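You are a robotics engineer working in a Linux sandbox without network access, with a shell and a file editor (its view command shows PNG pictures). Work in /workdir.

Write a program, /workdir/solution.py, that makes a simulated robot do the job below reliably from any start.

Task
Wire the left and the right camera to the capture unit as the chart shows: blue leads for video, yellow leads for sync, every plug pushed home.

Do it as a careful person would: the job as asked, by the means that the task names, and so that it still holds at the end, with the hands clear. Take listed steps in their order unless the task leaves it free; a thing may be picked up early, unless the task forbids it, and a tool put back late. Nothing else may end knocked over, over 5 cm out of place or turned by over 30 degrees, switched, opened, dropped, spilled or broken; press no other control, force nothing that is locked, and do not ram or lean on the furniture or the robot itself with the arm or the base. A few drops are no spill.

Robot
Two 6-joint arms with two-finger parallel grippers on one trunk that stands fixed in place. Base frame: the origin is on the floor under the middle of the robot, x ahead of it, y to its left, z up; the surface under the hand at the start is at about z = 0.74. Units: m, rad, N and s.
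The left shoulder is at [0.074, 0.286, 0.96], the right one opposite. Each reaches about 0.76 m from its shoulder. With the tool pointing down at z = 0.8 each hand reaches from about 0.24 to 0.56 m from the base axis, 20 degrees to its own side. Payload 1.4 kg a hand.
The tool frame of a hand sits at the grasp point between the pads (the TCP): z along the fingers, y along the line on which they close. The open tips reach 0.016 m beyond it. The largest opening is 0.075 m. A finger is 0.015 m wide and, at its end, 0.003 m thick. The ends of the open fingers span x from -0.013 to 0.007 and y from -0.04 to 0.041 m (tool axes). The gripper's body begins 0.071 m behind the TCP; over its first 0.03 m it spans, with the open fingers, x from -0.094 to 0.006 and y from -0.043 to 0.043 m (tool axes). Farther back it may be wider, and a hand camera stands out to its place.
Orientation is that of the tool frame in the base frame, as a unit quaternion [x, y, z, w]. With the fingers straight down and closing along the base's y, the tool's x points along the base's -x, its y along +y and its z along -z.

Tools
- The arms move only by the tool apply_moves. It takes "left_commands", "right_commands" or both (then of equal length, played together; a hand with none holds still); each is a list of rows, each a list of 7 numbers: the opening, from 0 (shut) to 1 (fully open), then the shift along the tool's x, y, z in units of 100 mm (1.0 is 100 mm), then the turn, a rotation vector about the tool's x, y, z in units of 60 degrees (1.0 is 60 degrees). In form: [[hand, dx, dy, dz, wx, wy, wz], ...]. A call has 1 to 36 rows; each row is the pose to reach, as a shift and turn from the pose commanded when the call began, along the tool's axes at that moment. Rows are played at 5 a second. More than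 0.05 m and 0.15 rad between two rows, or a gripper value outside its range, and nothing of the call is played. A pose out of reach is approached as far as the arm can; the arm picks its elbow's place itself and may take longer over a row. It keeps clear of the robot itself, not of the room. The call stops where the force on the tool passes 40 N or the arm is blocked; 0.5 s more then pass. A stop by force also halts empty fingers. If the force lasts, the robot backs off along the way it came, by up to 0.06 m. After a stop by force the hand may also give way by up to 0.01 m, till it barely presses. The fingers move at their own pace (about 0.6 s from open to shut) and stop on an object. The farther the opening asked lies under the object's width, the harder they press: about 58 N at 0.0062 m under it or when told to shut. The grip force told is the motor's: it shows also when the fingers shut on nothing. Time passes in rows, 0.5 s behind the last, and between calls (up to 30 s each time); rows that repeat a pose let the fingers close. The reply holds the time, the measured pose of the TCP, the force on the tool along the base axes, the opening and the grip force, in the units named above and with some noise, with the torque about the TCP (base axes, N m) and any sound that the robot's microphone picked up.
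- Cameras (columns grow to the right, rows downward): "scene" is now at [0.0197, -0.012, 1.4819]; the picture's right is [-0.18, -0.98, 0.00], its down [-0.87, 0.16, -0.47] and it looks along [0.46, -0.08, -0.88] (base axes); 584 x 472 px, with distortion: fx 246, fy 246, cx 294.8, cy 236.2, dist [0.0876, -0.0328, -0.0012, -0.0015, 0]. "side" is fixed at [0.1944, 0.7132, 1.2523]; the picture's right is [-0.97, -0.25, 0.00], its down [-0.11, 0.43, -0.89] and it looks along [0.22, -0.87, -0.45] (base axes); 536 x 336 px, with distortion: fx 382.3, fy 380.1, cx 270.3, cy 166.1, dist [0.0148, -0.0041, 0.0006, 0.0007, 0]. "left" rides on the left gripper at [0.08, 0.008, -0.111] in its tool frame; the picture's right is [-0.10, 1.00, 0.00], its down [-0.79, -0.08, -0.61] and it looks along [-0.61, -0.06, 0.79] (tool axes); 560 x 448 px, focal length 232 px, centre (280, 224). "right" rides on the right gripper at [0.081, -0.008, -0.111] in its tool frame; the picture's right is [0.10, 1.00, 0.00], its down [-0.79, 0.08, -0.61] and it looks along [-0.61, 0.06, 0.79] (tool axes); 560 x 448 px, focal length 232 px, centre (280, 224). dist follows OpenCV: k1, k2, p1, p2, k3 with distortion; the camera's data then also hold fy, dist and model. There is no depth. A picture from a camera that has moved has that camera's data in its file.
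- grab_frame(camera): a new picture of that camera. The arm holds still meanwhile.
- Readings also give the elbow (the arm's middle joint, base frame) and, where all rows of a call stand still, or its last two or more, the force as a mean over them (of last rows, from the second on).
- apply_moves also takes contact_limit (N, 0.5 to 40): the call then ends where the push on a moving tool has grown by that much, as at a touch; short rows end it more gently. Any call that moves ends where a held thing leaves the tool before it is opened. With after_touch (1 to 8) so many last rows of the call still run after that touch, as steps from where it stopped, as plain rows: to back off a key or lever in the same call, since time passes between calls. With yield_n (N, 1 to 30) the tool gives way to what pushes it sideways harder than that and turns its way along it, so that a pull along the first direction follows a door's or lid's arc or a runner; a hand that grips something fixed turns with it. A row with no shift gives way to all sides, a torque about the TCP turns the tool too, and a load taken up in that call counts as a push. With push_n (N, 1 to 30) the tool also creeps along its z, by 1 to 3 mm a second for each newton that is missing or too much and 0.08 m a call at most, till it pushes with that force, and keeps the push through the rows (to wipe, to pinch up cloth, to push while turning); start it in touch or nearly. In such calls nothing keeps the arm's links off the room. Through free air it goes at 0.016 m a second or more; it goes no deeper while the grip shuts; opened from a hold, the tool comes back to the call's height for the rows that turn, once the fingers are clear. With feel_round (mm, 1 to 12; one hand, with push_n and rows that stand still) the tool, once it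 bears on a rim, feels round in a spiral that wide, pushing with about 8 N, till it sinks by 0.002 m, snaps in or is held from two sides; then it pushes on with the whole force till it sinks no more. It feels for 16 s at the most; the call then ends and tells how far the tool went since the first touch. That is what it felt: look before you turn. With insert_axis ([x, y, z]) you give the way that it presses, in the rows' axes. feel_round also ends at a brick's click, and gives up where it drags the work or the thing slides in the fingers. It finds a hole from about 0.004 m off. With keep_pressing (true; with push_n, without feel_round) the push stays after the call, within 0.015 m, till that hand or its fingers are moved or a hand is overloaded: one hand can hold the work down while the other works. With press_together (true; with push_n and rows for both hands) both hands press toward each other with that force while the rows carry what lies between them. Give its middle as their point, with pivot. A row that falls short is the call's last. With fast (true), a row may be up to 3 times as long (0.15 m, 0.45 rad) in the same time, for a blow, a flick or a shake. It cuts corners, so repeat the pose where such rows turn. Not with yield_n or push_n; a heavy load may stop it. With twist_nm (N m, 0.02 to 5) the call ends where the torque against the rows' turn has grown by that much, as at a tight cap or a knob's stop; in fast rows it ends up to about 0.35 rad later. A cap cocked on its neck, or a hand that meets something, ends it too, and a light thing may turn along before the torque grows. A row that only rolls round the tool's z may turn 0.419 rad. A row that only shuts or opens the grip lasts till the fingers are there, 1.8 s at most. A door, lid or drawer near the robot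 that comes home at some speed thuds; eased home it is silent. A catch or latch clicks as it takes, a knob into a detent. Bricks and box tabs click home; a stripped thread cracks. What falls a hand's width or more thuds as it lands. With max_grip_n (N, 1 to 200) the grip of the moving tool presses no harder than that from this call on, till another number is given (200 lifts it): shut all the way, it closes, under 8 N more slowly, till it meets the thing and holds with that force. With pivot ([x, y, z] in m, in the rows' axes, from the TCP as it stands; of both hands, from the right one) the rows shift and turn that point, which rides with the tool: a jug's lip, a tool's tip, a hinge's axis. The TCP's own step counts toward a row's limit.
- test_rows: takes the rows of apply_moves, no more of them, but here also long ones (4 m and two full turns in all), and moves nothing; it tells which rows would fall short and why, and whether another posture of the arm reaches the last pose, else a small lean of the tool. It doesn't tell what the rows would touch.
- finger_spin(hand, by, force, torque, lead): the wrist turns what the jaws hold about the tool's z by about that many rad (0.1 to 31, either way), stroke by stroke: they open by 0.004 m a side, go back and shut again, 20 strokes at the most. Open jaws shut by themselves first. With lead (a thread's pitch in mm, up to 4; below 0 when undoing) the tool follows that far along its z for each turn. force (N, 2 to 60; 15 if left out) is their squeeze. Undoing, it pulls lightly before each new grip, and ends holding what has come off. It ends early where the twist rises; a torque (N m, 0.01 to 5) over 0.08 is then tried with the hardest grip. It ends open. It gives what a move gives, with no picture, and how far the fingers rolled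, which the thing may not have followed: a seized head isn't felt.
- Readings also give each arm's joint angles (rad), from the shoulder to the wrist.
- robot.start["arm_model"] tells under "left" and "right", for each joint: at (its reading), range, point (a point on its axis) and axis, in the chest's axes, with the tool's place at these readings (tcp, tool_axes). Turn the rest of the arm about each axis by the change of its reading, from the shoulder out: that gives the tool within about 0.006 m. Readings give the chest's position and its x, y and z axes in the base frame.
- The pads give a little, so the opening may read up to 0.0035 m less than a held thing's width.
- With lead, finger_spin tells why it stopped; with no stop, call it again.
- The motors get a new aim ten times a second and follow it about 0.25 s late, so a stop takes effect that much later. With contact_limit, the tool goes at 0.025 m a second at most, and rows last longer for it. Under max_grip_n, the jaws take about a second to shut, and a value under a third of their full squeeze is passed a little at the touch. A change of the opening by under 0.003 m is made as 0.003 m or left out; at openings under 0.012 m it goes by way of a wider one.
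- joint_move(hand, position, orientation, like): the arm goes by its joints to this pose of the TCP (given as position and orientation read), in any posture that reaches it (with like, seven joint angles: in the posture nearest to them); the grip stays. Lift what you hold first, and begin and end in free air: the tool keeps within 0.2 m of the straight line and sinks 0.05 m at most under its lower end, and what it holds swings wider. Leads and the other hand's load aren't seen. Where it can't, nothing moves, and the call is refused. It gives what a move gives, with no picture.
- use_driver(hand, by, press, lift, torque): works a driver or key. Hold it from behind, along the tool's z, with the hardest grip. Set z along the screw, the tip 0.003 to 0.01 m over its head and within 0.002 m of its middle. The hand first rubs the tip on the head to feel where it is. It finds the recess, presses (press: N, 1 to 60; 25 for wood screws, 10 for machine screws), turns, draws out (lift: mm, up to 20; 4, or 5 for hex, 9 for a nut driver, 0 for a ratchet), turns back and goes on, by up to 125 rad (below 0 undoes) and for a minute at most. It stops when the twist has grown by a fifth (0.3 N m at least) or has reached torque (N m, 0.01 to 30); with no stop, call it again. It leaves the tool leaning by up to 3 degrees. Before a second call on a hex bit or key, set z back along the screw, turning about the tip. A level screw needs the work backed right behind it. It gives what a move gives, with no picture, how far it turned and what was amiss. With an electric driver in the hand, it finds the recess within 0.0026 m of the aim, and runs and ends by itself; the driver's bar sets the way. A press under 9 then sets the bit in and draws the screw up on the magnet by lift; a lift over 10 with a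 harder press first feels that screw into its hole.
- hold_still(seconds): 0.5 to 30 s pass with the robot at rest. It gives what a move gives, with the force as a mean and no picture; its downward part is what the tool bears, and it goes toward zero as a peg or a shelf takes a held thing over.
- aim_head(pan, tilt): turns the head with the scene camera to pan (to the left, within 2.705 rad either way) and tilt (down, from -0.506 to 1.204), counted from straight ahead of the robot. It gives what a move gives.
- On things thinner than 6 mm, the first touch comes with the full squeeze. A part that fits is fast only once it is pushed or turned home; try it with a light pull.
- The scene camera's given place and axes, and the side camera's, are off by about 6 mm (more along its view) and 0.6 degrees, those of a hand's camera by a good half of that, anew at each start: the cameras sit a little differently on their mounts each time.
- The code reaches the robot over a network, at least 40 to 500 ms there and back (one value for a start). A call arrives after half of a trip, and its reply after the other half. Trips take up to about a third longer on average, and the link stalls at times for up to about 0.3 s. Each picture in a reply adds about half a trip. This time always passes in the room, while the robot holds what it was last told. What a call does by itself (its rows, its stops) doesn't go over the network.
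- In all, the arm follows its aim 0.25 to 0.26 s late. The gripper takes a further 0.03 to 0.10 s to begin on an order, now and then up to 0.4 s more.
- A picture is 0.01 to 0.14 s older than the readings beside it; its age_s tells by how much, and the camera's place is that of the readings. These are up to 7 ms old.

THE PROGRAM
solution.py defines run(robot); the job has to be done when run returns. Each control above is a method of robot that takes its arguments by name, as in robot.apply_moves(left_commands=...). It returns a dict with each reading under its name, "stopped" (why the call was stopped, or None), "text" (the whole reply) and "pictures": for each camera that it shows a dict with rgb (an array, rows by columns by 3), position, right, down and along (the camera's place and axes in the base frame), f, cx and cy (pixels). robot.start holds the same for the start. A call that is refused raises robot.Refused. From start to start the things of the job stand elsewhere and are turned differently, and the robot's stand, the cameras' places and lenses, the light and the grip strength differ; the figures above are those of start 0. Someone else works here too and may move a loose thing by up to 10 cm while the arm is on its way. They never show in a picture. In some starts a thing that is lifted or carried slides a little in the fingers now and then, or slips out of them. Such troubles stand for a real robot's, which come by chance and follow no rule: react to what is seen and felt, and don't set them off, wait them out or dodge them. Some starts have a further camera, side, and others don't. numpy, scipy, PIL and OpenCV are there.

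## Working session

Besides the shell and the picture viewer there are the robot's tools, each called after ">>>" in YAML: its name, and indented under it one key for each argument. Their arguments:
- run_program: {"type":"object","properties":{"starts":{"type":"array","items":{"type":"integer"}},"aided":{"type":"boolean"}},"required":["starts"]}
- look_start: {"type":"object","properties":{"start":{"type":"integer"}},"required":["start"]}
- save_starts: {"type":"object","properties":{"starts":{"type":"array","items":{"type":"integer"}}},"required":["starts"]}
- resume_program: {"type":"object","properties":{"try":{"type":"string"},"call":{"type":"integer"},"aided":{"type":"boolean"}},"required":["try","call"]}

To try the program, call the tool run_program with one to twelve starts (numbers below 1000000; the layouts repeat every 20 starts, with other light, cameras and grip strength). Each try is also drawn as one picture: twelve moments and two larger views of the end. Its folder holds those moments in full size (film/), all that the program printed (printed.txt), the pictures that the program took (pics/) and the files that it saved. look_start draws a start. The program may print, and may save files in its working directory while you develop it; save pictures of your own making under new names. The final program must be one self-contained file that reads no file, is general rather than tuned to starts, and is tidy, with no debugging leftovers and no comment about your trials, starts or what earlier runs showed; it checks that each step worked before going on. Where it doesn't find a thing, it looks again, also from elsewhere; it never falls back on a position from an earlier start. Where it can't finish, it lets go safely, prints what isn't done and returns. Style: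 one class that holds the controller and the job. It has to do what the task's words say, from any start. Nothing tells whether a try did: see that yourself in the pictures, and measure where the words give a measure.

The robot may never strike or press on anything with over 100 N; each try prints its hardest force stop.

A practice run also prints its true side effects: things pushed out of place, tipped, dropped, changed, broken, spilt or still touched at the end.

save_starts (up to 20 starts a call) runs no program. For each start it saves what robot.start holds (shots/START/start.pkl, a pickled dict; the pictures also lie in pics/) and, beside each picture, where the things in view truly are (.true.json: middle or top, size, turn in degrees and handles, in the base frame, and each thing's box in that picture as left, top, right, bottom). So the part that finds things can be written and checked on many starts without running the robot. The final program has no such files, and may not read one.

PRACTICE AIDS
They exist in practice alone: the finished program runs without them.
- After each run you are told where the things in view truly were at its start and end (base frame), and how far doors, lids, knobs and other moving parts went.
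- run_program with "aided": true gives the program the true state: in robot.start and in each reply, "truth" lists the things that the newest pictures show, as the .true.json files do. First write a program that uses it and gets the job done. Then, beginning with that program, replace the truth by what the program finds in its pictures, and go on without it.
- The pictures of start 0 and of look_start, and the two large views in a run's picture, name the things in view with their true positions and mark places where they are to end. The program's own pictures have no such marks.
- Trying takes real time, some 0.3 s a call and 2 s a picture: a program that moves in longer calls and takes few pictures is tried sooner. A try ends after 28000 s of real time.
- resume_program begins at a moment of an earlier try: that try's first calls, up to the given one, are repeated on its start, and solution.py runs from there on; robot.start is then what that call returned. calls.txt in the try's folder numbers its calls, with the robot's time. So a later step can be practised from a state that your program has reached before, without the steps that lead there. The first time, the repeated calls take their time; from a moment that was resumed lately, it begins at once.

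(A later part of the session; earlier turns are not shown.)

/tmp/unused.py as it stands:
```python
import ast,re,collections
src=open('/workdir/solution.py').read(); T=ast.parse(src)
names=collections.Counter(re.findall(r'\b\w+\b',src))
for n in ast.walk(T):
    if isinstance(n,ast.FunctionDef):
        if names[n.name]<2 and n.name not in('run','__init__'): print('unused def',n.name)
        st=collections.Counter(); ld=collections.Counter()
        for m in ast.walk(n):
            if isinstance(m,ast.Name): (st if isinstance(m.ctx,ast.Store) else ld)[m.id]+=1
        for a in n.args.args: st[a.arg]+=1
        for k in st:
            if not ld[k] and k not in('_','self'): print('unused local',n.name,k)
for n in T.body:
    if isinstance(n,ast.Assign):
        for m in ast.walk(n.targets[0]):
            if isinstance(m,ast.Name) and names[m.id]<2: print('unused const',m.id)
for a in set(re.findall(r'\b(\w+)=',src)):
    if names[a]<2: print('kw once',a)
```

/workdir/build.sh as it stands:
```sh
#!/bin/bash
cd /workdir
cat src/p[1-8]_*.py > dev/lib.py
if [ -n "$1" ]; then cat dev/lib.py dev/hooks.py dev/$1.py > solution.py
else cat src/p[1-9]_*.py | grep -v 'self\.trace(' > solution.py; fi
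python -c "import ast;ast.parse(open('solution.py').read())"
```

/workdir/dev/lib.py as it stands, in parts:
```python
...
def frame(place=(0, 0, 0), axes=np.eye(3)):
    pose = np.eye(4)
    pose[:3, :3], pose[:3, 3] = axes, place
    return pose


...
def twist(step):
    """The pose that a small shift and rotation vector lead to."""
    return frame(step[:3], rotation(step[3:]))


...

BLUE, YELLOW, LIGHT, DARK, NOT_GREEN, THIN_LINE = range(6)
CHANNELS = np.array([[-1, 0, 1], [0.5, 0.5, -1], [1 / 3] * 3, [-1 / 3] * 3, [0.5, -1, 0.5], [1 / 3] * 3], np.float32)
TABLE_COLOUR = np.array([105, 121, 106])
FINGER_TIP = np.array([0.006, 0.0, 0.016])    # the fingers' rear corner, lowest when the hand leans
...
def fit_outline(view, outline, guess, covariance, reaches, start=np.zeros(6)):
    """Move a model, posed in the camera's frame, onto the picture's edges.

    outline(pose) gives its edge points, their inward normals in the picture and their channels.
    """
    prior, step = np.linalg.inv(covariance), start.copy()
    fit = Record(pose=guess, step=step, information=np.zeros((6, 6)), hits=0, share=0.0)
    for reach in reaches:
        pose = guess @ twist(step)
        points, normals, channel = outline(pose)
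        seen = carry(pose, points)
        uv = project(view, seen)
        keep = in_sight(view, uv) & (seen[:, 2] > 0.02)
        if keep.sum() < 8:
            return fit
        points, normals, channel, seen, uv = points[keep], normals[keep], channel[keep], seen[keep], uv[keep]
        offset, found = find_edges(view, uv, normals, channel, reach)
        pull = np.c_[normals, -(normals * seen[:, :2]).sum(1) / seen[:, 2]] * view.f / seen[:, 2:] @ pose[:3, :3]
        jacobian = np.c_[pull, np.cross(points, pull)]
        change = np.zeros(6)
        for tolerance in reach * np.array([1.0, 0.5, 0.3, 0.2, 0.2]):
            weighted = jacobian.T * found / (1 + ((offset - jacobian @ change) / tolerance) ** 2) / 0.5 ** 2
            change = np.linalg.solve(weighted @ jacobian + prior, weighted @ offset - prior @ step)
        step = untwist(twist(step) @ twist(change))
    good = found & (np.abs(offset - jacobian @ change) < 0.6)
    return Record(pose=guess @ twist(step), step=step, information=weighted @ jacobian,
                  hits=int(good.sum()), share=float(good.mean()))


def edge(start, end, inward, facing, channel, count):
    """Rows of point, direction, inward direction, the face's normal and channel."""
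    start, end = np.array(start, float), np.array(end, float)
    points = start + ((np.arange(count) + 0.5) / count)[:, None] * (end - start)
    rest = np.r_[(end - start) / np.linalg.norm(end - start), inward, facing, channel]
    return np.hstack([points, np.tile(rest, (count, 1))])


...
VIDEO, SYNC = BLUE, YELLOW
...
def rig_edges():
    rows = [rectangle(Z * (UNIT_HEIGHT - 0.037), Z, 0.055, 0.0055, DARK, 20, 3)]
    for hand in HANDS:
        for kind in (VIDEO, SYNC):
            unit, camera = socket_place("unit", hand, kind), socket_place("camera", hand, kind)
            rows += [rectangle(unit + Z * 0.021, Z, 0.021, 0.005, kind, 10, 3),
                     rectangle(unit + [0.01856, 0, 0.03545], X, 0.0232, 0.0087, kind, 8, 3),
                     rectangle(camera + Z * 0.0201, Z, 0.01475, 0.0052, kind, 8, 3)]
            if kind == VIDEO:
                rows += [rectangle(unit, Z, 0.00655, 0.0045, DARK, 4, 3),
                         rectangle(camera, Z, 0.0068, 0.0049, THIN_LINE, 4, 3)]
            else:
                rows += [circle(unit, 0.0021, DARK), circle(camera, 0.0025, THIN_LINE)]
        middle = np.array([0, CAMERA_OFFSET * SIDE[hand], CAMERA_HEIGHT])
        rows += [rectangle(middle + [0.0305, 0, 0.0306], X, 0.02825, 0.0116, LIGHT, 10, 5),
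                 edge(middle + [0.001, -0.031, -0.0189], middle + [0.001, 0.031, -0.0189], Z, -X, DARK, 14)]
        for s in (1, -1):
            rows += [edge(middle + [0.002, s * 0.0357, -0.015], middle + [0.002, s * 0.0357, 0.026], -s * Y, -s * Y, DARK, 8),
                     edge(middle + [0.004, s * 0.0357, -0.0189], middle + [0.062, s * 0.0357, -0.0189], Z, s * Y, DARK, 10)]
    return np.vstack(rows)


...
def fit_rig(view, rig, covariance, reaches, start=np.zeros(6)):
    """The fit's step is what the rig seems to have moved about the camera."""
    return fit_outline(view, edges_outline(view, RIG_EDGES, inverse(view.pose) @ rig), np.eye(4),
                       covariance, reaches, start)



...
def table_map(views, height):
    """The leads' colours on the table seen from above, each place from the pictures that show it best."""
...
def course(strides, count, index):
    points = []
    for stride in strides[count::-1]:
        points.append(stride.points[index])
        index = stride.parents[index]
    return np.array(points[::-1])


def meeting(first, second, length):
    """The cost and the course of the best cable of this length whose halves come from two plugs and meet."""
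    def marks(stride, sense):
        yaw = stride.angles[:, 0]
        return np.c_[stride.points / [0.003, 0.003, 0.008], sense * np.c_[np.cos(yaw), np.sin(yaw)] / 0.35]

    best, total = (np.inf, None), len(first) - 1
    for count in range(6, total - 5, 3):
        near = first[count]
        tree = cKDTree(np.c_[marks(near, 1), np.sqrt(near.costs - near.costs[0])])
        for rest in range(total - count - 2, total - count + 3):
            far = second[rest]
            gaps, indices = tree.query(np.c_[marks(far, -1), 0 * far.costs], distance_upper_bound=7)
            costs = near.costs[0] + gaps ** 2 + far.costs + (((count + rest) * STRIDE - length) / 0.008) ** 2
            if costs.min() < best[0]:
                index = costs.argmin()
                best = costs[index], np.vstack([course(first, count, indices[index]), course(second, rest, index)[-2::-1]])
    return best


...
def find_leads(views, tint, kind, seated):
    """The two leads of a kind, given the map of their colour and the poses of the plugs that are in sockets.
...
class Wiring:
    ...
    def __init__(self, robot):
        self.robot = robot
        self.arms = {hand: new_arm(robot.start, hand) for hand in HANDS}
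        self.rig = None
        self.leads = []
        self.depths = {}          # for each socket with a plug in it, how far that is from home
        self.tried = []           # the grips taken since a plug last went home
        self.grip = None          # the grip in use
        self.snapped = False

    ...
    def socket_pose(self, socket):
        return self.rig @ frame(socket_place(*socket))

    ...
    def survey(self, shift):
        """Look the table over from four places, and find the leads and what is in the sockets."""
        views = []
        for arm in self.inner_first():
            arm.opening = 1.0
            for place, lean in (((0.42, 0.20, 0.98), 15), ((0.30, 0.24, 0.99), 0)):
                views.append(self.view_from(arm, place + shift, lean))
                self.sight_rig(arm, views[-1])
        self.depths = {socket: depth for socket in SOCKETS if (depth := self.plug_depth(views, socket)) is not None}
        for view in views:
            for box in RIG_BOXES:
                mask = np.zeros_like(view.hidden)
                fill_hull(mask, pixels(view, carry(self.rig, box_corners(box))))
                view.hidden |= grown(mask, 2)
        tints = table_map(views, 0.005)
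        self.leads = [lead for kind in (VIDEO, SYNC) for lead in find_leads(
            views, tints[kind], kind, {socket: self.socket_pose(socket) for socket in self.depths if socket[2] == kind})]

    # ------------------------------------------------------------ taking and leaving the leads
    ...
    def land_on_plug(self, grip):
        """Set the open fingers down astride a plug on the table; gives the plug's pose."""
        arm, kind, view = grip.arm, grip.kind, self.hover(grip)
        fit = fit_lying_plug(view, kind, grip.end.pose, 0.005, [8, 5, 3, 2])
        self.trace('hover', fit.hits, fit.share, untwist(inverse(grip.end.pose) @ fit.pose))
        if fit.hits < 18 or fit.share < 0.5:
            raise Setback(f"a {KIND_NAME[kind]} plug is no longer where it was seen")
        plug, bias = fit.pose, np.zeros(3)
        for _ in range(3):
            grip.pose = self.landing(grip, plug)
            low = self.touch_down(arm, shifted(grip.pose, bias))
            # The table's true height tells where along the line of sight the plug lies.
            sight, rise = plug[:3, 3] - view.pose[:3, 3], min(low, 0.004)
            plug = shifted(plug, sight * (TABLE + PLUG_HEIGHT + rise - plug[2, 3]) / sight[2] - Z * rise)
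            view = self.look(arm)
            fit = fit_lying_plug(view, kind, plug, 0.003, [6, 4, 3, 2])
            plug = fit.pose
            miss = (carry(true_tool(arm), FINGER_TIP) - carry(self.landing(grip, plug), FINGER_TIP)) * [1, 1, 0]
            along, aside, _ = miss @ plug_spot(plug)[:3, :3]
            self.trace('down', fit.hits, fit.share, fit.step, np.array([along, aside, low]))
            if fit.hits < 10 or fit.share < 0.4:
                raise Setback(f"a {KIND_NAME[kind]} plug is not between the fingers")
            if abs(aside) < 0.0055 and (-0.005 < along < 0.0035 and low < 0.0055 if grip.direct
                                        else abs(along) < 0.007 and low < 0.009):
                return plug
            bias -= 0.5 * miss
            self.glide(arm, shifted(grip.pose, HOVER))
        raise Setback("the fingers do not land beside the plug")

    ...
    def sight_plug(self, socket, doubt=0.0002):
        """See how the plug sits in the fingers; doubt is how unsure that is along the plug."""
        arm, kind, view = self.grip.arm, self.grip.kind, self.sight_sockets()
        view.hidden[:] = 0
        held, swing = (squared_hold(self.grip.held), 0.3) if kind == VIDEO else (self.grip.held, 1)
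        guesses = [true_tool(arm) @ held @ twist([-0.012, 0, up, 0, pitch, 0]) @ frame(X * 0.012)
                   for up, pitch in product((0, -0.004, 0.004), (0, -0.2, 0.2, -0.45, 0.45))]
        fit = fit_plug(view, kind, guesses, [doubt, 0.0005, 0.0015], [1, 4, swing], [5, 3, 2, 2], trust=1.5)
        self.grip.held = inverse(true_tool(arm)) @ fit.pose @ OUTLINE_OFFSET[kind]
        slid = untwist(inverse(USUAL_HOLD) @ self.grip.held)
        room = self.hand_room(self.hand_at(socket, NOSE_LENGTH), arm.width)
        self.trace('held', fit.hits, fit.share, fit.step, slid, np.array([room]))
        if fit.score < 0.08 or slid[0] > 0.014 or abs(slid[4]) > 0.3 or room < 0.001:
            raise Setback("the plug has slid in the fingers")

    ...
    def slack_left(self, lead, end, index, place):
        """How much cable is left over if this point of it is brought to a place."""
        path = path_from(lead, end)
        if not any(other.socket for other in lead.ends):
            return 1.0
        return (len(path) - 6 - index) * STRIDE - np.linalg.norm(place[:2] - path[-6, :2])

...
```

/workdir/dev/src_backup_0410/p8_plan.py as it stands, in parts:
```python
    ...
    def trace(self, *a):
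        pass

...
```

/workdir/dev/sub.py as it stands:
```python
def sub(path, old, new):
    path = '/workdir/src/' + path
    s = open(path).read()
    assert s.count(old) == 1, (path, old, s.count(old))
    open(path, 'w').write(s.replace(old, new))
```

```bash
cd /workdir && cat src/p8_plan.py src/p9_run.py
```

```text
    # ------------------------------------------------------------ choosing what to do

    def reaches(self, arm, pose, spare=0.0):
        q = solve_joints(arm, pose)
        return joint_margin(arm, q) > 0.05 + 10 * spare and trunk_room(arm, q) > spare

    def arms_for(self, socket):
        """The arms that can bring a plug to this socket, the one on its side first."""
        mouth = self.socket_pose(socket)
        return [arm for arm in sorted(self.arms.values(), key=lambda arm: -SIDE[arm.hand] * mouth[1, 3]) if all(
            self.reaches(arm, mouth @ frame(X * depth) @ inverse(USUAL_HOLD), 0.005) for depth in (-0.06, 0.005))]

    def hand_room(self, pose, opening):
        """How far the hand is from the rig and from the plugs in it, at this pose and above it."""
        points = carry(inverse(self.rig) @ pose, hand_points(opening))[:, None]
        boxes = np.array(RIG_BOXES + [socket_place(*socket) + [[-0.045, -0.008, 0], [0, 0.008, 0.007]]
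                                      for socket in self.depths])
        outside = np.maximum(np.maximum(boxes[:, 0] - Z - points, points - boxes[:, 1]), 0)
        return np.linalg.norm(outside, axis=2).min()

    def fits(self, arm, pose, opening, spare=0.0):
        """Whether the hand can come down to this pose."""
        return (self.hand_room(pose, opening) > 0.006 + spare
                and all(self.reaches(arm, shifted(pose, up), spare) for up in (0, HOVER + Z * 0.01)))

    def clutter(self, lead):
        return np.vstack([np.zeros((0, 3))] + [lead_points(other) for other in self.leads if other is not lead])

    def wishes(self, lead):
        """The loose plugs of a lead, each with a cost and a socket that it may go to."""
        loose = sorted((end for end in lead.ends if not end.socket), key=lambda end: end.pose[1, 3])
        for end in lead.ends:
            if end.socket:
                return [(-0.7, other, partner(end.socket)) for other in loose if partner(end.socket) not in self.depths]
        # The leads nearest to the rig go first, since the loops of the wired ones cover that place.
        # Going to the unit first gathers a lead's slack into a bow, which may leave the table's near edge.
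        middle, wishes = carry(inverse(self.rig), lead.path).mean(0), []
        bowing = np.interp(lead.path[:, 0].min(), [0.24, 0.33], [2.5, 0.7])
        for hand in HANDS:
            if all(socket[1:] != (hand, lead.kind) for socket in self.depths):
                inner, outer = loose[::SIDE[hand]]
                cost = -8 * middle[0] - 2 * SIDE[hand] * middle[1]
                wishes += [(cost, outer, ("camera", hand, lead.kind)), (cost + bowing, inner, ("unit", hand, lead.kind))]
        return wishes

    def grips(self, lead, end, socket):
        """All grips that bring a plug nearer to its socket, each with a cost; they may yet be out of reach.

        A direct grip plugs it in. The others, on the plug or so many strides along its cable, move it on the table.
        """
        path, clutter, plugging = path_from(lead, end), self.clutter(lead), self.arms_for(socket)
        unsure = sum(other[2] == lead.kind for other in self.depths) in (1, 2) and np.interp(lead.lead_by, [0, 10], [1.5, 0])
        sorts = [(False, index, CARRY_STYLES, 1.0 + 0.01 * index + 0.3 * (index > 7) + 40 * (path[index, 2] - TABLE))
                 for index in range(3, len(path) - 12, 2)]
        if end.doubt is not None:
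            sorts += [(True, 0, PLUG_IN_STYLES, unsure), (False, 0, CARRY_STYLES, 0.7)]
        for direct, index, styles, cost in sorts:
            spot = cable_spot(path, index) if index else plug_spot(end.pose)
            width = 2 * CABLE_RADIUS if index else GRIPPED_WIDTH[lead.kind]
            gap = side_room(spot, clutter) - width / 2
            if gap < 0.0075 and (direct or index):
                continue
            cost += np.interp(gap, [-0.003, 0, 0.007, 0.011, 0.015], [0.9, 0.45, 0.3, 0.1, 0])
            alike = [other for other in self.tried if (other.direct, other.index > 0) == (direct, index > 0)]
            near = [other for other in alike if np.linalg.norm(other.spot[:3, 3] - spot[:3, 3]) < 0.015]
            cost += 0.15 * sum(other.socket == socket for other in alike) + 0.2 * len(near)
            for style, arm in product(styles, plugging if direct else self.arms.values()):
                turn, lean, tilt = style
                slant = abs(np.sin(np.radians(turn)))
                opening = width + 0.014 * slant + 2 * np.clip(gap - 0.007 - 0.007 * slant, 0.004, 0.005 if tilt else 0.008)
                yield Record(
                    lead=lead, kind=lead.kind, end=end, socket=socket, direct=direct, index=index, spot=spot, arm=arm, style=style,
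                    opening=opening,
                    cost=cost + 0.5 * slant + 0.05 * (abs(turn) > 90) + 0.05 * (lean != LEAN)
                    + (0.03 if index else 0.012) * abs(tilt) + 0.6 * max(0, -SIDE[arm.hand] * spot[1, 3])
                    + 0.15 * sum((other.style, other.arm.hand) == (style, arm.hand) for other in near))

    def slack_left(self, lead, end, index, place):
        """How much cable is left over if this point of it is brought to a place."""
        path = path_from(lead, end)
        if not any(other.socket for other in lead.ends):
            return 1.0
        return (len(path) - 6 - index) * STRIDE - np.linalg.norm(place[:2] - path[-6, :2])

    def better_spots(self, lead, end, arms, style=(0, LEAN, 0), straightness=0.75):
        """Free spots nearby at which one of these arms could take a plug with ease, the best first."""
        spot, clutter = plug_spot(end.pose), self.clutter(lead)
        trunk, steps, ranked = path_from(lead, end)[22], np.arange(-0.2, 0.21, 0.02), []
        for x, y, turn in product(steps, steps, np.radians(np.arange(-75, 76, 15))):
            goal = spot @ level_pose((x, y, 0), turn)
            chord, effort = goal[:2, 3] - trunk[:2], np.linalg.norm([x, y, 0.08 * turn]) + max(-x, 0)
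            if (effort > 0.03 and chord @ goal[:2, 0] > straightness * np.linalg.norm(chord) and abs(goal[1, 3]) < 0.45
                    and 0.26 < goal[0, 3] < self.rig[0, 3] - 0.06 and self.slack_left(lead, end, 0, goal[:3, 3]) > 0.02):
                room = side_room(goal, clutter, 0.03, 0.025)
                if room > 0.018:
                    ranked.append((effort - 5 * min(room, 0.04), goal))
        goals = (goal for _, goal in sorted(ranked, key=lambda pair: pair[0])[:600]
                 if any(self.fits(arm, grip_pose(goal, style, 0.03), 0.03, 0.008) for arm in arms))
        return list(islice(goals, 60))

    def pulls(self, grip):
        """Shifts of a grip on the cable that would draw its plug into the open, the best first."""
        path, clutter, ranked = path_from(grip.lead, grip.end), self.clutter(grip.lead), []
        for count, angle in product((7, 10, 13, 16, 20, 25), np.radians([0, 30, -30, 60, -60, 85, -85])):
            way = -(grip.spot @ level_pose(0, angle))[:3, 0] * STRIDE
            track = np.vstack([path[:grip.index], path[grip.index] + np.outer(np.arange(count + 2), way)])
            plug, place = cable_spot(track, count) @ frame(X * (BODY_LENGTH - 0.015)), track[grip.index + count]
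            room = min(side_room(plug, clutter) - 0.015, self.hand_room(grip_pose(plug), 0.03), 0.02)
            if room > 0 and place[0] > 0.25 and self.slack_left(grip.lead, grip.end, grip.index, place) > 0.02:
                ranked.append((0.0005 * count - room - 0.1 * min(self.rig[0, 3] - place[0], 0.12)
                               - 0.3 * min(plug[0, 3], 0.28), count * way))
        return [shift for _, shift in sorted(ranked, key=lambda pair: pair[0])]

    def faults(self):
        """The sockets whose plug is not home, or whose lead runs to a wrong socket."""
        faults = [socket for socket, depth in self.depths.items() if depth > 0.0022]
        for lead in self.leads:
            sockets = sorted((end.socket for end in lead.ends if end.socket), reverse=True)
            if sockets and partner(sockets[0]) not in sockets and (sockets[1:] or partner(sockets[0]) in self.depths):
                faults.append(sockets[0])
        return faults

    def advance(self):
        """Do the most promising thing: put a fault right, put a plug in, or move one to where that can be done."""
        for socket in self.faults():
            if self.arms_for(socket):
                self.trace('UNPLUG', socket)
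                return self.unplug(socket)
        spots, options = {}, [(cost + grip.cost, grip) for lead in self.leads for cost, end, socket in self.wishes(lead)
                              for grip in self.grips(lead, end, socket)]
        for cost, grip in sorted(options, key=lambda option: option[0]):
            grip.pose = grip_pose(grip.spot, grip.style, grip.opening)
            if not self.fits(grip.arm, grip.pose, grip.opening):
                continue
            if grip.direct:
                self.tried.append(grip)
                self.trace('PLUG IN', round(cost, 2), grip.socket, grip.arm.hand, grip.style, grip.opening, grip.end.pose[:3, 3], np.degrees(heading(grip.end.pose)).round())
                return self.plug_in(grip, grip.socket)
            if grip.index > 7:
                goals = [shifted(grip.pose, shift) for shift in self.pulls(grip)]
            else:
                wish = (id(grip.end), grip.socket)
                if wish not in spots:
                    spots[wish] = self.better_spots(grip.lead, grip.end, self.arms_for(grip.socket))
                goals = [spot @ inverse(plug_spot(grip.end.pose)) @ grip.pose for spot in spots[wish]]
            for goal in goals:
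                if self.fits(grip.arm, goal, grip.opening, 0.003):
                    self.tried.append(grip)
                    self.trace('SHIFT', round(cost, 2), grip.socket, grip.arm.hand, grip.index, grip.style, grip.opening, grip.end.pose[:3, 3], np.degrees(heading(grip.end.pose)).round(), pose_gap(grip.pose, goal))
                    return self.shift(grip, goal)
        raise Setback("no plug can be taken as the leads lie")

    def work(self):
        self.note(self.robot.start)
        for arm in self.arms.values():
            self.measure_mount(arm, self.robot.start["pictures"][arm.hand])
        ready, setbacks = False, 0
        for _ in range(ROUNDS):
            try:
                if not ready:
                    self.get_ready()
                    ready = True
                self.survey(SURVEY_SHIFTS[setbacks % len(SURVEY_SHIFTS)])
                if len(self.depths) == len(SOCKETS) and not self.faults():
                    break
                self.advance()
                self.grip, setbacks = None, 0
            except (Setback, self.robot.Refused) as setback:
                print("Setback:", setback)
                self.trace('SETBACK', setback)
                setbacks += self.grip is None
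                self.let_go()
        for arm in self.inner_first():
            with suppress(Setback, self.robot.Refused):
                self.park(arm)
        for socket in SOCKETS:
            if socket not in self.depths or socket in self.faults():
                print("Not done:", socket_name(socket), "is not wired as the chart shows")


def run(robot):
    Wiring(robot).work()
```

```bash
cd /workdir && cp -r src dev/src_backup_0820 && cat dev/sub.py && cd dev && python - <<'EOF'
from sub import sub
sub('p2_vision.py', '''BLUE, YELLOW, LIGHT, DARK, NOT_GREEN, THIN_LINE = range(6)
CHANNELS = np.array([[-1, 0, 1], [0.5, 0.5, -1], [1 / 3] * 3, [-1 / 3] * 3, [0.5, -1, 0.5], [1 / 3] * 3], np.float32)
''', '''BLUE, YELLOW, LIGHT, DARK, THIN_LINE = range(5)
CHANNELS = np.array([[-1, 0, 1], [0.5, 0.5, -1], [1 / 3] * 3, [-1 / 3] * 3, [1 / 3] * 3], np.float32)
''')
sub('p2_vision.py', '''            rows += [edge(middle + [0.002, s * 0.0357, -0.015], middle + [0.002, s * 0.0357, 0.026], -s * Y, -s * Y, DARK, 8),
                     edge(middle + [0.004, s * 0.0357, -0.0189], middle + [0.062, s * 0.0357, -0.0189], Z, s * Y, DARK, 10)]
''', '''            wall = middle + s * 0.0357 * Y
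            rows += [edge(wall + [0.002, 0, -0.015], wall + [0.002, 0, 0.026], -s * Y, -s * Y, DARK, 8),
                     edge(wall + [0.004, 0, -0.0189], wall + [0.062, 0, -0.0189], Z, s * Y, DARK, 10)]
''')
sub('p2_vision.py', '''    fit = Record(pose=guess, step=step, information=np.zeros((6, 6)), hits=0, share=0.0)
''', '''    fit = Record(pose=guess, information=np.zeros((6, 6)), hits=0, share=0.0)
''')
sub('p2_vision.py', '''    return Record(pose=guess @ twist(step), step=step, information=weighted @ jacobian,
                  hits=int(good.sum()), share=float(good.mean()))
''', '''    return Record(pose=guess @ twist(step), information=weighted @ jacobian, hits=int(good.sum()),
                  share=float(good.mean()))
''')
sub('p2_vision.py', '''"""The fit's step is what the rig seems to have moved about the camera."""''', '''"""The fit's pose is what the rig seems to have moved, in the camera's frame."""''')
sub('p4_trace.py', '''                best = costs[index], np.vstack([course(first, count, indices[index]), course(second, rest, index)[-2::-1]])
''', '''                halves = course(first, count, indices[index]), course(second, rest, index)[-2::-1]
                best = costs[index], np.vstack(halves)
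''')
sub('p6_motion.py', '''        tints = table_map(views, 0.005)
        self.leads = [lead for kind in (VIDEO, SYNC) for lead in find_leads(
            views, tints[kind], kind, {socket: self.socket_pose(socket) for socket in self.depths if socket[2] == kind})]
''', '''        self.leads = []
        for kind, tint in table_map(views, 0.005).items():
            seated = {socket: self.socket_pose(socket) for socket in self.depths if socket[2] == kind}
            self.leads += find_leads(views, tint, kind, seated)
''')
sub('p7_handling.py', "self.trace('down', fit.hits, fit.share, fit.step, np.array", "self.trace('down', fit.hits, fit.share, np.array")
sub('p7_handling.py', "self.trace('held', fit.hits, fit.share, fit.step, slid,", "self.trace('held', fit.hits, fit.share, slid,")
sub('p8_plan.py', '''                wishes += [(cost, outer, ("camera", hand, lead.kind)), (cost + bowing, inner, ("unit", hand, lead.kind))]
''', '''                wishes += [(cost, outer, ("camera", hand, lead.kind)),
                           (cost + bowing, inner, ("unit", hand, lead.kind))]
''')
sub('p8_plan.py', '''        unsure = sum(other[2] == lead.kind for other in self.depths) in (1, 2) and np.interp(lead.lead_by, [0, 10], [1.5, 0])
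''', '''        pairing_matters = sum(other[2] == lead.kind for other in self.depths) in (1, 2)
        unsure = pairing_matters * np.interp(lead.lead_by, [0, 10], [1.5, 0])
''')
sub('p8_plan.py', '''                opening = width + 0.014 * slant + 2 * np.clip(gap - 0.007 - 0.007 * slant, 0.004, 0.005 if tilt else 0.008)
                yield Record(
                    lead=lead, kind=lead.kind, end=end, socket=socket, direct=direct, index=index, spot=spot, arm=arm, style=style,
                    opening=opening,
''', '''                play = np.clip(gap - 0.007 - 0.007 * slant, 0.004, 0.005 if tilt else 0.008)
                yield Record(
                    lead=lead, kind=lead.kind, end=end, socket=socket, direct=direct, index=index, spot=spot,
                    arm=arm, style=style, opening=width + 0.014 * slant + 2 * play,
''')
sub('p8_plan.py', '''            if (effort > 0.03 and chord @ goal[:2, 0] > straightness * np.linalg.norm(chord) and abs(goal[1, 3]) < 0.45
                    and 0.26 < goal[0, 3] < self.rig[0, 3] - 0.06 and self.slack_left(lead, end, 0, goal[:3, 3]) > 0.02):
''', '''            if (effort > 0.03 and chord @ goal[:2, 0] > straightness * np.linalg.norm(chord)
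                    and abs(goal[1, 3]) < 0.45 and 0.26 < goal[0, 3] < self.rig[0, 3] - 0.06
                    and self.slack_left(lead, end, 0, goal[:3, 3]) > 0.02):
''')
EOF
cd /workdir; cat dev/hooks.py | head -80; cat dev/x_job.py; grep -n "NOT_GREEN\|\.step" dev/*.py | grep -v "^dev/lib.py" | head
```

```text
def sub(path, old, new):
    path = '/workdir/src/' + path
    s = open(path).read()
    assert s.count(old) == 1, (path, old, s.count(old))
    open(path, 'w').write(s.replace(old, new))


import pickle, time
np.set_printoptions(precision=4, suppress=True, linewidth=200)


class Logged:
    def __init__(s, robot):
        s.r, s.start, s.Refused, s.log = robot, robot.start, robot.Refused, []

    def __getattr__(s, name):
        def call(**kw):
            try:
                reply = getattr(s.r, name)(**kw)
            except s.r.Refused as e:
                s.log.append((name, kw, {'refused': str(e)}))
                raise
            keep = dict(reply)
            if keep.get('pictures'):
                keep['pictures'] = {k: {**p, 'rgb': cv2.imencode('.png', np.asarray(p['rgb']))[1]} for k, p in keep['pictures'].items()}
            s.log.append((name, kw, keep))
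            return reply
        return call

    def save(s):
        pickle.dump((dict(s.start), s.log), open('log.pkl', 'wb'))


def draw_survey(w, tints, name):
    im = np.ascontiguousarray(np.clip(np.dstack([tints[VIDEO] * 255, tints[SYNC] * 220 + tints[VIDEO] * 110, tints[SYNC] * 255]) * 0.7, 0, 255).astype(np.uint8))
    mp = lambda p: tuple(((p[:2] - MAP_CORNER) / MAP_STEP).round().astype(int)[::-1].tolist())
    for b in RIG_BOXES:
        cv2.polylines(im, [cv2.convexHull(np.array([mp(p) for p in carry(w.rig, box_corners(b))]))], True, (255, 255, 255), 1)
    for i, L in enumerate(w.leads):
        col = [(0, 0, 255), (0, 255, 0), (255, 0, 255), (255, 255, 255)][i]
        cv2.polylines(im, [np.array([mp(p) for p in L.path])], False, col, 1)
        for e in L.ends:
            P = e.pose
            cv2.arrowedLine(im, mp(P[:3, 3] - P[:3, 0] * .028), mp(P[:3, 3] + P[:3, 0] * .013), col if e.doubt is not None else (128, 128, 128), 1, tipLength=.3)
    cv2.imwrite(name, im[::-1, ::-1][20:265, 40:580])


_table_map = table_map
def table_map(views, height):
    out = _table_map(views, height)
    if len(views) > 1:
        Dev.tints, Dev.views = out, views
    return out


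class Dev(Wiring):
    n = 0

    def trace(self, *a):
        print(len(self.robot.log), *[(x * 1000).round(1) if isinstance(x, np.ndarray) else round(x, 4) if isinstance(x, float) else x for x in a], file=self.out, flush=True)

    def look(self, arm):
        v = Wiring.look(self, arm); v.call = len(self.robot.log) - 1
        return v

    def survey(self, shift):
        Wiring.survey(self, shift)
        self.states.append(dict(call=len(self.robot.log), rig=self.rig, seated=set(self.depths), depths=dict(self.depths), leads=self.leads, tried=[Record(**{**vars(g), 'arm': Record(hand=g.arm.hand), 'lead': None}) for g in self.tried], arms=copy.deepcopy(self.arms),
                                views=[(v.call, v.pose, np.packbits(v.hidden > 0)) for v in Dev.views]))
        draw_survey(self, Dev.tints, 'map%02d.png' % self.n)
        self.trace('SURVEY', self.n, ' | '.join('%d c%.0f by%.0f %s' % (L.kind, L.cost - sum(e.doubt for e in L.ends if e.socket), L.lead_by, ''.join('S' if e.socket else 'H' if e.doubt is None else 'p' for e in L.ends)) for L in self.leads), np.array(list(self.depths.values())))
        self.n += 1


import copy


def run(robot):
    robot = Logged(robot)
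    w = Dev(robot); w.out = open('trace.txt', 'w'); w.states = []
    try:
        w.work()
    finally:
        robot.save(); w.out.close(); pickle.dump(w.states, open('states.pkl', 'wb'))
        print('seated', len(w.depths), 'surveys', w.n)
dev/a8.py:19:        S.append(np.r_[f.step[:3]*1000,np.degrees(f.step[3:]),f.share])
dev/a8.py:21:        w=ok/(1+(off/(2 if it<4 else .5))**2)/.25;HH=A.T*w@A;bb=A.T@(w*off);HH[nx:,nx:]+=np.linalg.inv(cov);bb[nx:]-=np.linalg.inv(cov)@f.step
dev/dumprig.py:17:            c.update(ok=ok, after=view.pose.copy(), hits=f.hits, share=f.share, n=len(fits), first=(fits[0].hits, fits[0].share), step=f.step)
dev/lib024.py:233:BLUE, YELLOW, LIGHT, DARK, NOT_GREEN, THIN_LINE = range(6)
dev/lib024.py:1128:            self.trace('down', fit.hits, fit.share, fit.step, np.array([along, aside, low]))
dev/lib024.py:1256:        self.trace('held', fit.hits, fit.share, fit.step, slid, np.array([room]))
dev/t19.py:13:            print(R.i,'plain',fit.hits,round(fit.share,2),fit.step*1000,'blur',blur.round(1),'| multi',[(f.hits,round(f.share,2)) for f in fits],max(fits,key=lambda f:f.hits).step*1000)
dev/t44.py:18:        out.append(dict(pose=view.pose@f.pose,share=f.share,hits=f.hits,step=f.step,con=(sample(tint,uv+1.5*normals)-sample(tint,uv-1.5*normals))[0],
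dev/x_lever.py:16:        self.trace('held', fit.hits, fit.share, fit.step, untwist(inverse(true_tool(arm) @ USUAL_HOLD) @ fit.pose))
dev/x_pick.py:33:                w.trace('fit', f.hits, f.share, f.step); plug = f.pose
```

```bash
cd /workdir && ./build.sh && awk 'length>120 {print FNR": "length}' solution.py; python /tmp/unused.py | grep -v "kw once"; python -m pyflakes solution.py 2>&1 | head; ./build.sh x_job
```

```text
python3.13: No module named pyflakes
```

>>> run_program:
  starts: [40,41,42,43,44,45,46,47,48,49,50,51]
  aided: true

```text
start 40: the program ran to its end; ended at 942 s after 399 calls; force stops 0; side effects: none; picture: runs/029_start40/film.png
truly, at the start (base frame, m): video lead middle [0.243, -0.04, 0.743]; video plug middle [0.263, 0.208, 0.747], turned -5.0 degrees; video plug middle [0.222, -0.288, 0.747], turned 175.0 degrees; sync lead middle [0.395, -0.036, 0.743]; sync plug middle [0.367, 0.223, 0.747], turned 4.0 degrees; sync plug middle [0.423, -0.295, 0.747], turned -175.0 degrees; video lead middle [0.325, -0.03, 0.743]; video plug middle [0.333, 0.219, 0.747], turned -2.0 degrees; video plug middle [0.316, -0.278, 0.747], turned 178.0 degrees; sync lead middle [0.401, -0.11, 0.746]; sync plug middle [0.411, 0.151, 0.747], turned 177.0 degrees; sync plug middle [0.401, -0.371, 0.747], turned 1.0 degrees
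truly, at the end (base frame, m): video lead middle [0.357, -0.203, 0.769]; video plug middle [0.472, -0.084, 0.795], turned -90.0 degrees; video plug middle [0.472, -0.332, 0.8], turned -90.0 degrees; sync lead middle [0.353, -0.01, 0.766]; sync plug middle [0.473, 0.112, 0.8], turned -90.0 degrees; sync plug middle [0.473, -0.136, 0.795], turned -90.0 degrees; video lead middle [0.351, 0.061, 0.769]; video plug middle [0.473, 0.148, 0.8], turned -90.0 degrees; video plug middle [0.473, -0.032, 0.795], turned -90.0 degrees; sync lead middle [0.375, -0.215, 0.768]; sync plug middle [0.472, -0.188, 0.795], turned 90.0 degrees; sync plug middle [0.472, -0.368, 0.8], turned 90.0 degrees
Setback: the fingers did not close on the plug as they should
Setback: the plug does not go into the left video socket of the unit
seated 8 surveys 12

start 41: the program ran to its end; ended at 1035 s after 395 calls; force stops 0; side effects: none; picture: runs/029_start41/film.png
truly, at the start (base frame, m): video lead middle [0.241, 0.099, 0.743]; video plug middle [0.233, 0.348, 0.747], turned 2.0 degrees; video plug middle [0.249, -0.149, 0.747], turned -178.0 degrees; sync lead middle [0.298, 0.073, 0.743]; sync plug middle [0.294, 0.334, 0.747], turned 1.0 degrees; sync plug middle [0.302, -0.188, 0.747], turned -179.0 degrees; video lead middle [0.444, 0.109, 0.743]; video plug middle [0.435, 0.357, 0.747], turned 3.0 degrees; video plug middle [0.45, -0.139, 0.747], turned -178.0 degrees; sync lead middle [0.392, 0.003, 0.743]; sync plug middle [0.394, 0.263, 0.747], turned 8.0 degrees; sync plug middle [0.361, -0.256, 0.747], turned 173.0 degrees
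truly, at the end (base frame, m): video lead middle [0.357, -0.055, 0.768]; video plug middle [0.472, 0.066, 0.795], turned -90.0 degrees; video plug middle [0.472, -0.182, 0.8], turned -90.0 degrees; sync lead middle [0.351, 0.143, 0.767]; sync plug middle [0.473, 0.262, 0.8], turned -90.0 degrees; sync plug middle [0.473, 0.014, 0.795], turned -90.0 degrees; video lead middle [0.38, 0.155, 0.774]; video plug middle [0.473, 0.298, 0.8], turned -90.0 degrees; video plug middle [0.473, 0.118, 0.795], turned -90.0 degrees; sync lead middle [0.375, -0.078, 0.767]; sync plug middle [0.473, -0.038, 0.795], turned -91.0 degrees; sync plug middle [0.473, -0.218, 0.8], turned -90.0 degrees
Setback: the right arm was stopped
Setback: the plug has slid in the fingers
seated 8 surveys 14

start 42: the program ran to its end; ended at 705 s after 309 calls; force stops 0; side effects: none; picture: runs/029_start42/film.png
truly, at the start (base frame, m): video lead middle [0.232, 0.036, 0.743]; video plug middle [0.234, 0.285, 0.747], turned -1.0 degrees; video plug middle [0.229, -0.212, 0.747], turned 179.0 degrees; sync lead middle [0.427, 0.208, 0.748]; sync plug middle [0.422, 0.469, 0.747], turned 5.0 degrees; sync plug middle [0.405, -0.052, 0.747], turned 178.0 degrees; video lead middle [0.342, 0.139, 0.743]; video plug middle [0.342, 0.387, 0.747], turned -3.0 degrees; video plug middle [0.344, -0.109, 0.747], turned -180.0 degrees; sync lead middle [0.443, 0.042, 0.743]; sync plug middle [0.35, 0.281, 0.747], turned 32.0 degrees; sync plug middle [0.499, -0.21, 0.747], turned -163.0 degrees
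truly, at the end (base frame, m): video lead middle [0.357, -0.005, 0.769]; video plug middle [0.473, 0.116, 0.795], turned -90.0 degrees; video plug middle [0.472, -0.132, 0.8], turned -90.0 degrees; sync lead middle [0.35, 0.185, 0.767]; sync plug middle [0.473, 0.312, 0.8], turned -93.0 degrees; sync plug middle [0.473, 0.064, 0.795], turned 89.0 degrees; video lead middle [0.382, 0.201, 0.781]; video plug middle [0.473, 0.348, 0.8], turned -90.0 degrees; video plug middle [0.473, 0.168, 0.795], turned -90.0 degrees; sync lead middle [0.371, -0.03, 0.768]; sync plug middle [0.473, 0.012, 0.795], turned -90.0 degrees; sync plug middle [0.473, -0.168, 0.8], turned -90.0 degrees
seated 8 surveys 11

start 43: the program ran to its end; ended at 1000 s after 417 calls; force stops 0; side effects: none; picture: runs/029_start43/film.png
truly, at the start (base frame, m): video lead middle [0.224, -0.095, 0.743]; video plug middle [0.229, 0.154, 0.747], turned -1.0 degrees; video plug middle [0.22, -0.343, 0.747], turned 179.0 degrees; sync lead middle [0.296, -0.171, 0.743]; sync plug middle [0.318, 0.088, 0.747], turned 6.0 degrees; sync plug middle [0.233, -0.423, 0.747], turned 165.0 degrees; video lead middle [0.388, -0.021, 0.744]; video plug middle [0.432, 0.223, 0.747], turned -5.0 degrees; video plug middle [0.33, -0.262, 0.747], turned 169.0 degrees; sync lead middle [0.4, -0.007, 0.744]; sync plug middle [0.383, 0.254, 0.747], turned -174.0 degrees; sync plug middle [0.413, -0.267, 0.747], turned 3.0 degrees
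truly, at the end (base frame, m): video lead middle [0.355, -0.204, 0.774]; video plug middle [0.473, -0.084, 0.795], turned -90.0 degrees; video plug middle [0.472, -0.332, 0.8], turned -90.0 degrees; sync lead middle [0.343, -0.275, 0.769]; sync plug middle [0.473, -0.188, 0.795], turned -90.0 degrees; sync plug middle [0.473, -0.368, 0.8], turned -90.0 degrees; video lead middle [0.352, 0.059, 0.768]; video plug middle [0.473, 0.148, 0.8], turned -90.0 degrees; video plug middle [0.472, -0.032, 0.795], turned -90.0 degrees; sync lead middle [0.349, -0.01, 0.771]; sync plug middle [0.473, 0.112, 0.8], turned 90.0 degrees; sync plug middle [0.473, -0.136, 0.795], turned 90.0 degrees
Setback: the right arm was stopped
Setback: the fingers do not land beside the plug
seated 8 surveys 15

start 44: the program ran to its end; ended at 859 s after 379 calls; force stops 0; side effects: none; picture: runs/029_start44/film.png
truly, at the start (base frame, m): video lead middle [0.284, -0.131, 0.744]; video plug middle [0.247, 0.112, 0.747], turned 4.0 degrees; video plug middle [0.329, -0.374, 0.747], turned -170.0 degrees; sync lead middle [0.283, -0.14, 0.743]; sync plug middle [0.308, 0.12, 0.747], turned -1.0 degrees; sync plug middle [0.252, -0.4, 0.747], turned 174.0 degrees; video lead middle [0.339, 0.116, 0.743]; video plug middle [0.331, 0.364, 0.747], turned 2.0 degrees; video plug middle [0.353, -0.133, 0.747], turned -174.0 degrees; sync lead middle [0.367, -0.002, 0.743]; sync plug middle [0.406, 0.256, 0.747], turned -9.0 degrees; sync plug middle [0.327, -0.26, 0.747], turned 171.0 degrees
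truly, at the end (base frame, m): video lead middle [0.358, -0.103, 0.769]; video plug middle [0.473, 0.016, 0.795], turned -90.0 degrees; video plug middle [0.472, -0.232, 0.8], turned -90.0 degrees; sync lead middle [0.343, -0.175, 0.769]; sync plug middle [0.473, -0.088, 0.795], turned -90.0 degrees; sync plug middle [0.473, -0.268, 0.8], turned -90.0 degrees; video lead middle [0.353, 0.156, 0.771]; video plug middle [0.473, 0.248, 0.8], turned -90.0 degrees; video plug middle [0.473, 0.068, 0.795], turned -90.0 degrees; sync lead middle [0.352, 0.086, 0.765]; sync plug middle [0.473, 0.212, 0.8], turned -90.0 degrees; sync plug middle [0.473, -0.036, 0.795], turned -90.0 degrees
Setback: the plug has slid in the fingers
seated 8 surveys 13

start 45: the program ran to its end; ended at 693 s after 267 calls; force stops 0; side effects: none; picture: runs/029_start45/film.png
truly, at the start (base frame, m): video lead middle [0.294, 0.138, 0.743]; video plug middle [0.304, 0.386, 0.747], turned -2.0 degrees; video plug middle [0.285, -0.111, 0.747], turned 178.0 degrees; sync lead middle [0.453, 0.162, 0.744]; sync plug middle [0.388, 0.414, 0.747], turned 12.0 degrees; sync plug middle [0.51, -0.092, 0.747], turned -169.0 degrees; video lead middle [0.418, 0.029, 0.744]; video plug middle [0.479, 0.266, 0.748], turned -25.0 degrees; video plug middle [0.409, -0.219, 0.747], turned -178.0 degrees; sync lead middle [0.494, 0.194, 0.743]; sync plug middle [0.511, 0.447, 0.747], turned 13.0 degrees; sync plug middle [0.44, -0.057, 0.747], turned 175.0 degrees
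truly, at the end (base frame, m): video lead middle [0.399, 0.265, 0.768]; video plug middle [0.522, 0.348, 0.8], turned -89.0 degrees; video plug middle [0.523, 0.168, 0.795], turned -90.0 degrees; sync lead middle [0.433, -0.009, 0.776]; sync plug middle [0.523, 0.012, 0.795], turned 90.0 degrees; sync plug middle [0.523, -0.168, 0.8], turned 89.0 degrees; video lead middle [0.411, -0.005, 0.764]; video plug middle [0.523, 0.116, 0.795], turned -90.0 degrees; video plug middle [0.522, -0.132, 0.8], turned -90.0 degrees; sync lead middle [0.43, 0.141, 0.774]; sync plug middle [0.523, 0.311, 0.8], turned -89.0 degrees; sync plug middle [0.523, 0.063, 0.795], turned -89.0 degrees
seated 8 surveys 9

start 46: the program ran to its end; ended at 727 s after 315 calls; force stops 0; side effects: none; picture: runs/029_start46/film.png
truly, at the start (base frame, m): video lead middle [0.395, 0.055, 0.743]; video plug middle [0.343, 0.296, 0.747], turned 8.0 degrees; video plug middle [0.426, -0.187, 0.749], turned 178.0 degrees; sync lead middle [0.288, -0.043, 0.743]; sync plug middle [0.311, 0.217, 0.747], turned -5.0 degrees; sync plug middle [0.265, -0.303, 0.747], turned 175.0 degrees; video lead middle [0.404, -0.102, 0.744]; video plug middle [0.456, 0.141, 0.747], turned -12.0 degrees; video plug middle [0.354, -0.345, 0.747], turned 169.0 degrees; sync lead middle [0.436, -0.04, 0.745]; sync plug middle [0.408, 0.217, 0.747], turned 5.0 degrees; sync plug middle [0.429, -0.298, 0.747], turned 173.0 degrees
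truly, at the end (base frame, m): video lead middle [0.36, 0.08, 0.768]; video plug middle [0.473, 0.198, 0.8], turned -90.0 degrees; video plug middle [0.473, 0.018, 0.795], turned -90.0 degrees; sync lead middle [0.343, -0.225, 0.769]; sync plug middle [0.473, -0.138, 0.795], turned -89.0 degrees; sync plug middle [0.473, -0.318, 0.8], turned -90.0 degrees; video lead middle [0.367, -0.13, 0.775]; video plug middle [0.472, -0.034, 0.795], turned -90.0 degrees; video plug middle [0.472, -0.282, 0.8], turned -90.0 degrees; sync lead middle [0.355, 0.068, 0.77]; sync plug middle [0.473, 0.162, 0.8], turned -90.0 degrees; sync plug middle [0.473, -0.086, 0.795], turned -90.0 degrees
seated 8 surveys 11

start 47: the program ran to its end; ended at 752 s after 324 calls; force stops 0; side effects: none; picture: runs/029_start47/film.png
truly, at the start (base frame, m): video lead middle [0.334, -0.065, 0.744]; video plug middle [0.271, 0.173, 0.747], turned 6.0 degrees; video plug middle [0.384, -0.303, 0.747], turned -179.0 degrees; sync lead middle [0.346, -0.039, 0.743]; sync plug middle [0.349, 0.22, 0.747], turned 4.0 degrees; sync plug middle [0.315, -0.295, 0.747], turned 177.0 degrees; video lead middle [0.396, 0.031, 0.743]; video plug middle [0.392, 0.28, 0.747], turned 1.0 degrees; video plug middle [0.398, -0.217, 0.747], turned -179.0 degrees; sync lead middle [0.497, -0.059, 0.743]; sync plug middle [0.503, 0.202, 0.747], turned -1.0 degrees; sync plug middle [0.491, -0.32, 0.747], turned 179.0 degrees
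truly, at the end (base frame, m): video lead middle [0.407, -0.054, 0.769]; video plug middle [0.523, 0.066, 0.795], turned -90.0 degrees; video plug middle [0.522, -0.182, 0.8], turned -90.0 degrees; sync lead middle [0.401, 0.143, 0.769]; sync plug middle [0.523, 0.262, 0.8], turned -90.0 degrees; sync plug middle [0.523, 0.014, 0.795], turned -90.0 degrees; video lead middle [0.417, 0.176, 0.766]; video plug middle [0.523, 0.298, 0.8], turned -90.0 degrees; video plug middle [0.523, 0.118, 0.795], turned -90.0 degrees; sync lead middle [0.44, -0.057, 0.778]; sync plug middle [0.523, -0.038, 0.795], turned -91.0 degrees; sync plug middle [0.523, -0.218, 0.8], turned -91.0 degrees
seated 8 surveys 11

start 48: the program ran to its end; ended at 803 s after 361 calls; force stops 0; side effects: none; picture: runs/029_start48/film.png
truly, at the start (base frame, m): video lead middle [0.29, 0.163, 0.743]; video plug middle [0.304, 0.411, 0.747], turned -3.0 degrees; video plug middle [0.276, -0.085, 0.747], turned 177.0 degrees; sync lead middle [0.333, 0.014, 0.743]; sync plug middle [0.351, 0.274, 0.747], turned -4.0 degrees; sync plug middle [0.313, -0.247, 0.747], turned 176.0 degrees; video lead middle [0.386, -0.068, 0.743]; video plug middle [0.376, 0.18, 0.747], turned 2.0 degrees; video plug middle [0.394, -0.317, 0.747], turned -178.0 degrees; sync lead middle [0.488, 0.053, 0.743]; sync plug middle [0.492, 0.314, 0.747], turned -1.0 degrees; sync plug middle [0.483, -0.207, 0.747], turned 179.0 degrees
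truly, at the end (base frame, m): video lead middle [0.4, 0.218, 0.77]; video plug middle [0.522, 0.298, 0.8], turned -90.0 degrees; video plug middle [0.523, 0.118, 0.795], turned -90.0 degrees; sync lead middle [0.401, 0.144, 0.768]; sync plug middle [0.523, 0.262, 0.8], turned -90.0 degrees; sync plug middle [0.523, 0.014, 0.795], turned -90.0 degrees; video lead middle [0.408, -0.058, 0.771]; video plug middle [0.523, 0.066, 0.795], turned -90.0 degrees; video plug middle [0.522, -0.182, 0.8], turned -90.0 degrees; sync lead middle [0.395, -0.13, 0.767]; sync plug middle [0.523, -0.038, 0.795], turned -90.0 degrees; sync plug middle [0.523, -0.218, 0.8], turned -90.0 degrees
Setback: the plug has slid in the fingers
seated 8 surveys 13

start 49: the program ran to its end; ended at 845 s after 377 calls; force stops 0; side effects: none; picture: runs/029_start49/film.png
truly, at the start (base frame, m): video lead middle [0.303, 0.078, 0.746]; video plug middle [0.332, 0.323, 0.747], turned -5.0 degrees; video plug middle [0.258, -0.165, 0.747], turned 164.0 degrees; sync lead middle [0.32, -0.063, 0.744]; sync plug middle [0.288, 0.195, 0.747], turned 12.0 degrees; sync plug middle [0.345, -0.322, 0.747], turned -173.0 degrees; video lead middle [0.395, -0.147, 0.744]; video plug middle [0.327, 0.092, 0.747], turned 16.0 degrees; video plug middle [0.458, -0.387, 0.747], turned -165.0 degrees; sync lead middle [0.399, -0.046, 0.743]; sync plug middle [0.416, 0.214, 0.747], turned -4.0 degrees; sync plug middle [0.381, -0.305, 0.747], turned 180.0 degrees
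truly, at the end (base frame, m): video lead middle [0.362, 0.126, 0.773]; video plug middle [0.473, 0.248, 0.8], turned -90.0 degrees; video plug middle [0.473, 0.068, 0.795], turned -90.0 degrees; sync lead middle [0.39, -0.104, 0.79]; sync plug middle [0.473, -0.088, 0.795], turned -91.0 degrees; sync plug middle [0.473, -0.268, 0.8], turned -91.0 degrees; video lead middle [0.359, -0.105, 0.767]; video plug middle [0.472, 0.016, 0.795], turned -90.0 degrees; video plug middle [0.472, -0.232, 0.8], turned -90.0 degrees; sync lead middle [0.353, 0.088, 0.764]; sync plug middle [0.473, 0.212, 0.8], turned -90.0 degrees; sync plug middle [0.473, -0.036, 0.795], turned -90.0 degrees
Setback: a sync plug is not between the fingers
Setback: a video plug lay on its side
Setback: a video plug lay on its side
seated 8 surveys 14

start 50: the program ran to its end; ended at 900 s after 344 calls; force stops 0; side effects: none; picture: runs/029_start50/film.png
truly, at the start (base frame, m): video lead middle [0.398, 0.004, 0.743]; video plug middle [0.423, 0.251, 0.747], turned -6.0 degrees; video plug middle [0.373, -0.243, 0.747], turned 174.0 degrees; sync lead middle [0.333, 0.076, 0.743]; sync plug middle [0.356, 0.336, 0.747], turned -5.0 degrees; sync plug middle [0.309, -0.184, 0.747], turned 175.0 degrees; video lead middle [0.486, -0.047, 0.743]; video plug middle [0.51, 0.201, 0.747], turned -6.0 degrees; video plug middle [0.46, -0.294, 0.747], turned 174.0 degrees; sync lead middle [0.466, 0.051, 0.743]; sync plug middle [0.517, 0.307, 0.747], turned -11.0 degrees; sync plug middle [0.414, -0.205, 0.747], turned 169.0 degrees
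truly, at the end (base frame, m): video lead middle [0.409, 0.293, 0.799]; video plug middle [0.522, 0.348, 0.8], turned -90.0 degrees; video plug middle [0.522, 0.169, 0.795], turned -91.0 degrees; sync lead middle [0.4, 0.191, 0.767]; sync plug middle [0.522, 0.312, 0.8], turned -90.0 degrees; sync plug middle [0.523, 0.064, 0.795], turned -90.0 degrees; video lead middle [0.41, -0.007, 0.767]; video plug middle [0.523, 0.116, 0.795], turned -90.0 degrees; video plug middle [0.522, -0.132, 0.8], turned -90.0 degrees; sync lead middle [0.395, -0.079, 0.766]; sync plug middle [0.523, 0.012, 0.795], turned -90.0 degrees; sync plug middle [0.523, -0.168, 0.8], turned -90.0 degrees
seated 8 surveys 13

start 51: the program ran to its end; ended at 1238 s after 500 calls; force stops 0; side effects: none; picture: runs/029_start51/film.png
truly, at the start (base frame, m): video lead middle [0.233, -0.178, 0.743]; video plug middle [0.223, 0.07, 0.747], turned 2.0 degrees; video plug middle [0.244, -0.426, 0.747], turned -178.0 degrees; sync lead middle [0.393, -0.031, 0.743]; sync plug middle [0.418, 0.228, 0.747], turned 1.0 degrees; sync plug middle [0.369, -0.292, 0.747], turned 175.0 degrees; video lead middle [0.426, -0.183, 0.743]; video plug middle [0.477, 0.059, 0.747], turned -8.0 degrees; video plug middle [0.362, -0.421, 0.747], turned 169.0 degrees; sync lead middle [0.391, -0.036, 0.745]; sync plug middle [0.357, 0.222, 0.747], turned 3.0 degrees; sync plug middle [0.438, -0.293, 0.748], turned -171.0 degrees
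truly, at the end (base frame, m): video lead middle [0.35, 0.065, 0.768]; video plug middle [0.473, 0.148, 0.8], turned -90.0 degrees; video plug middle [0.473, -0.032, 0.795], turned -90.0 degrees; sync lead middle [0.355, -0.025, 0.768]; sync plug middle [0.473, 0.112, 0.8], turned -90.0 degrees; sync plug middle [0.473, -0.136, 0.795], turned -90.0 degrees; video lead middle [0.362, -0.205, 0.766]; video plug middle [0.472, -0.084, 0.795], turned -90.0 degrees; video plug middle [0.472, -0.332, 0.8], turned -90.0 degrees; sync lead middle [0.354, -0.246, 0.768]; sync plug middle [0.473, -0.188, 0.795], turned 90.0 degrees; sync plug middle [0.473, -0.368, 0.8], turned 89.0 degrees
Setback: the fingers did not close on the plug as they should
Setback: the left arm was stopped
Setback: the left arm was stopped
seated 8 surveys 18
```

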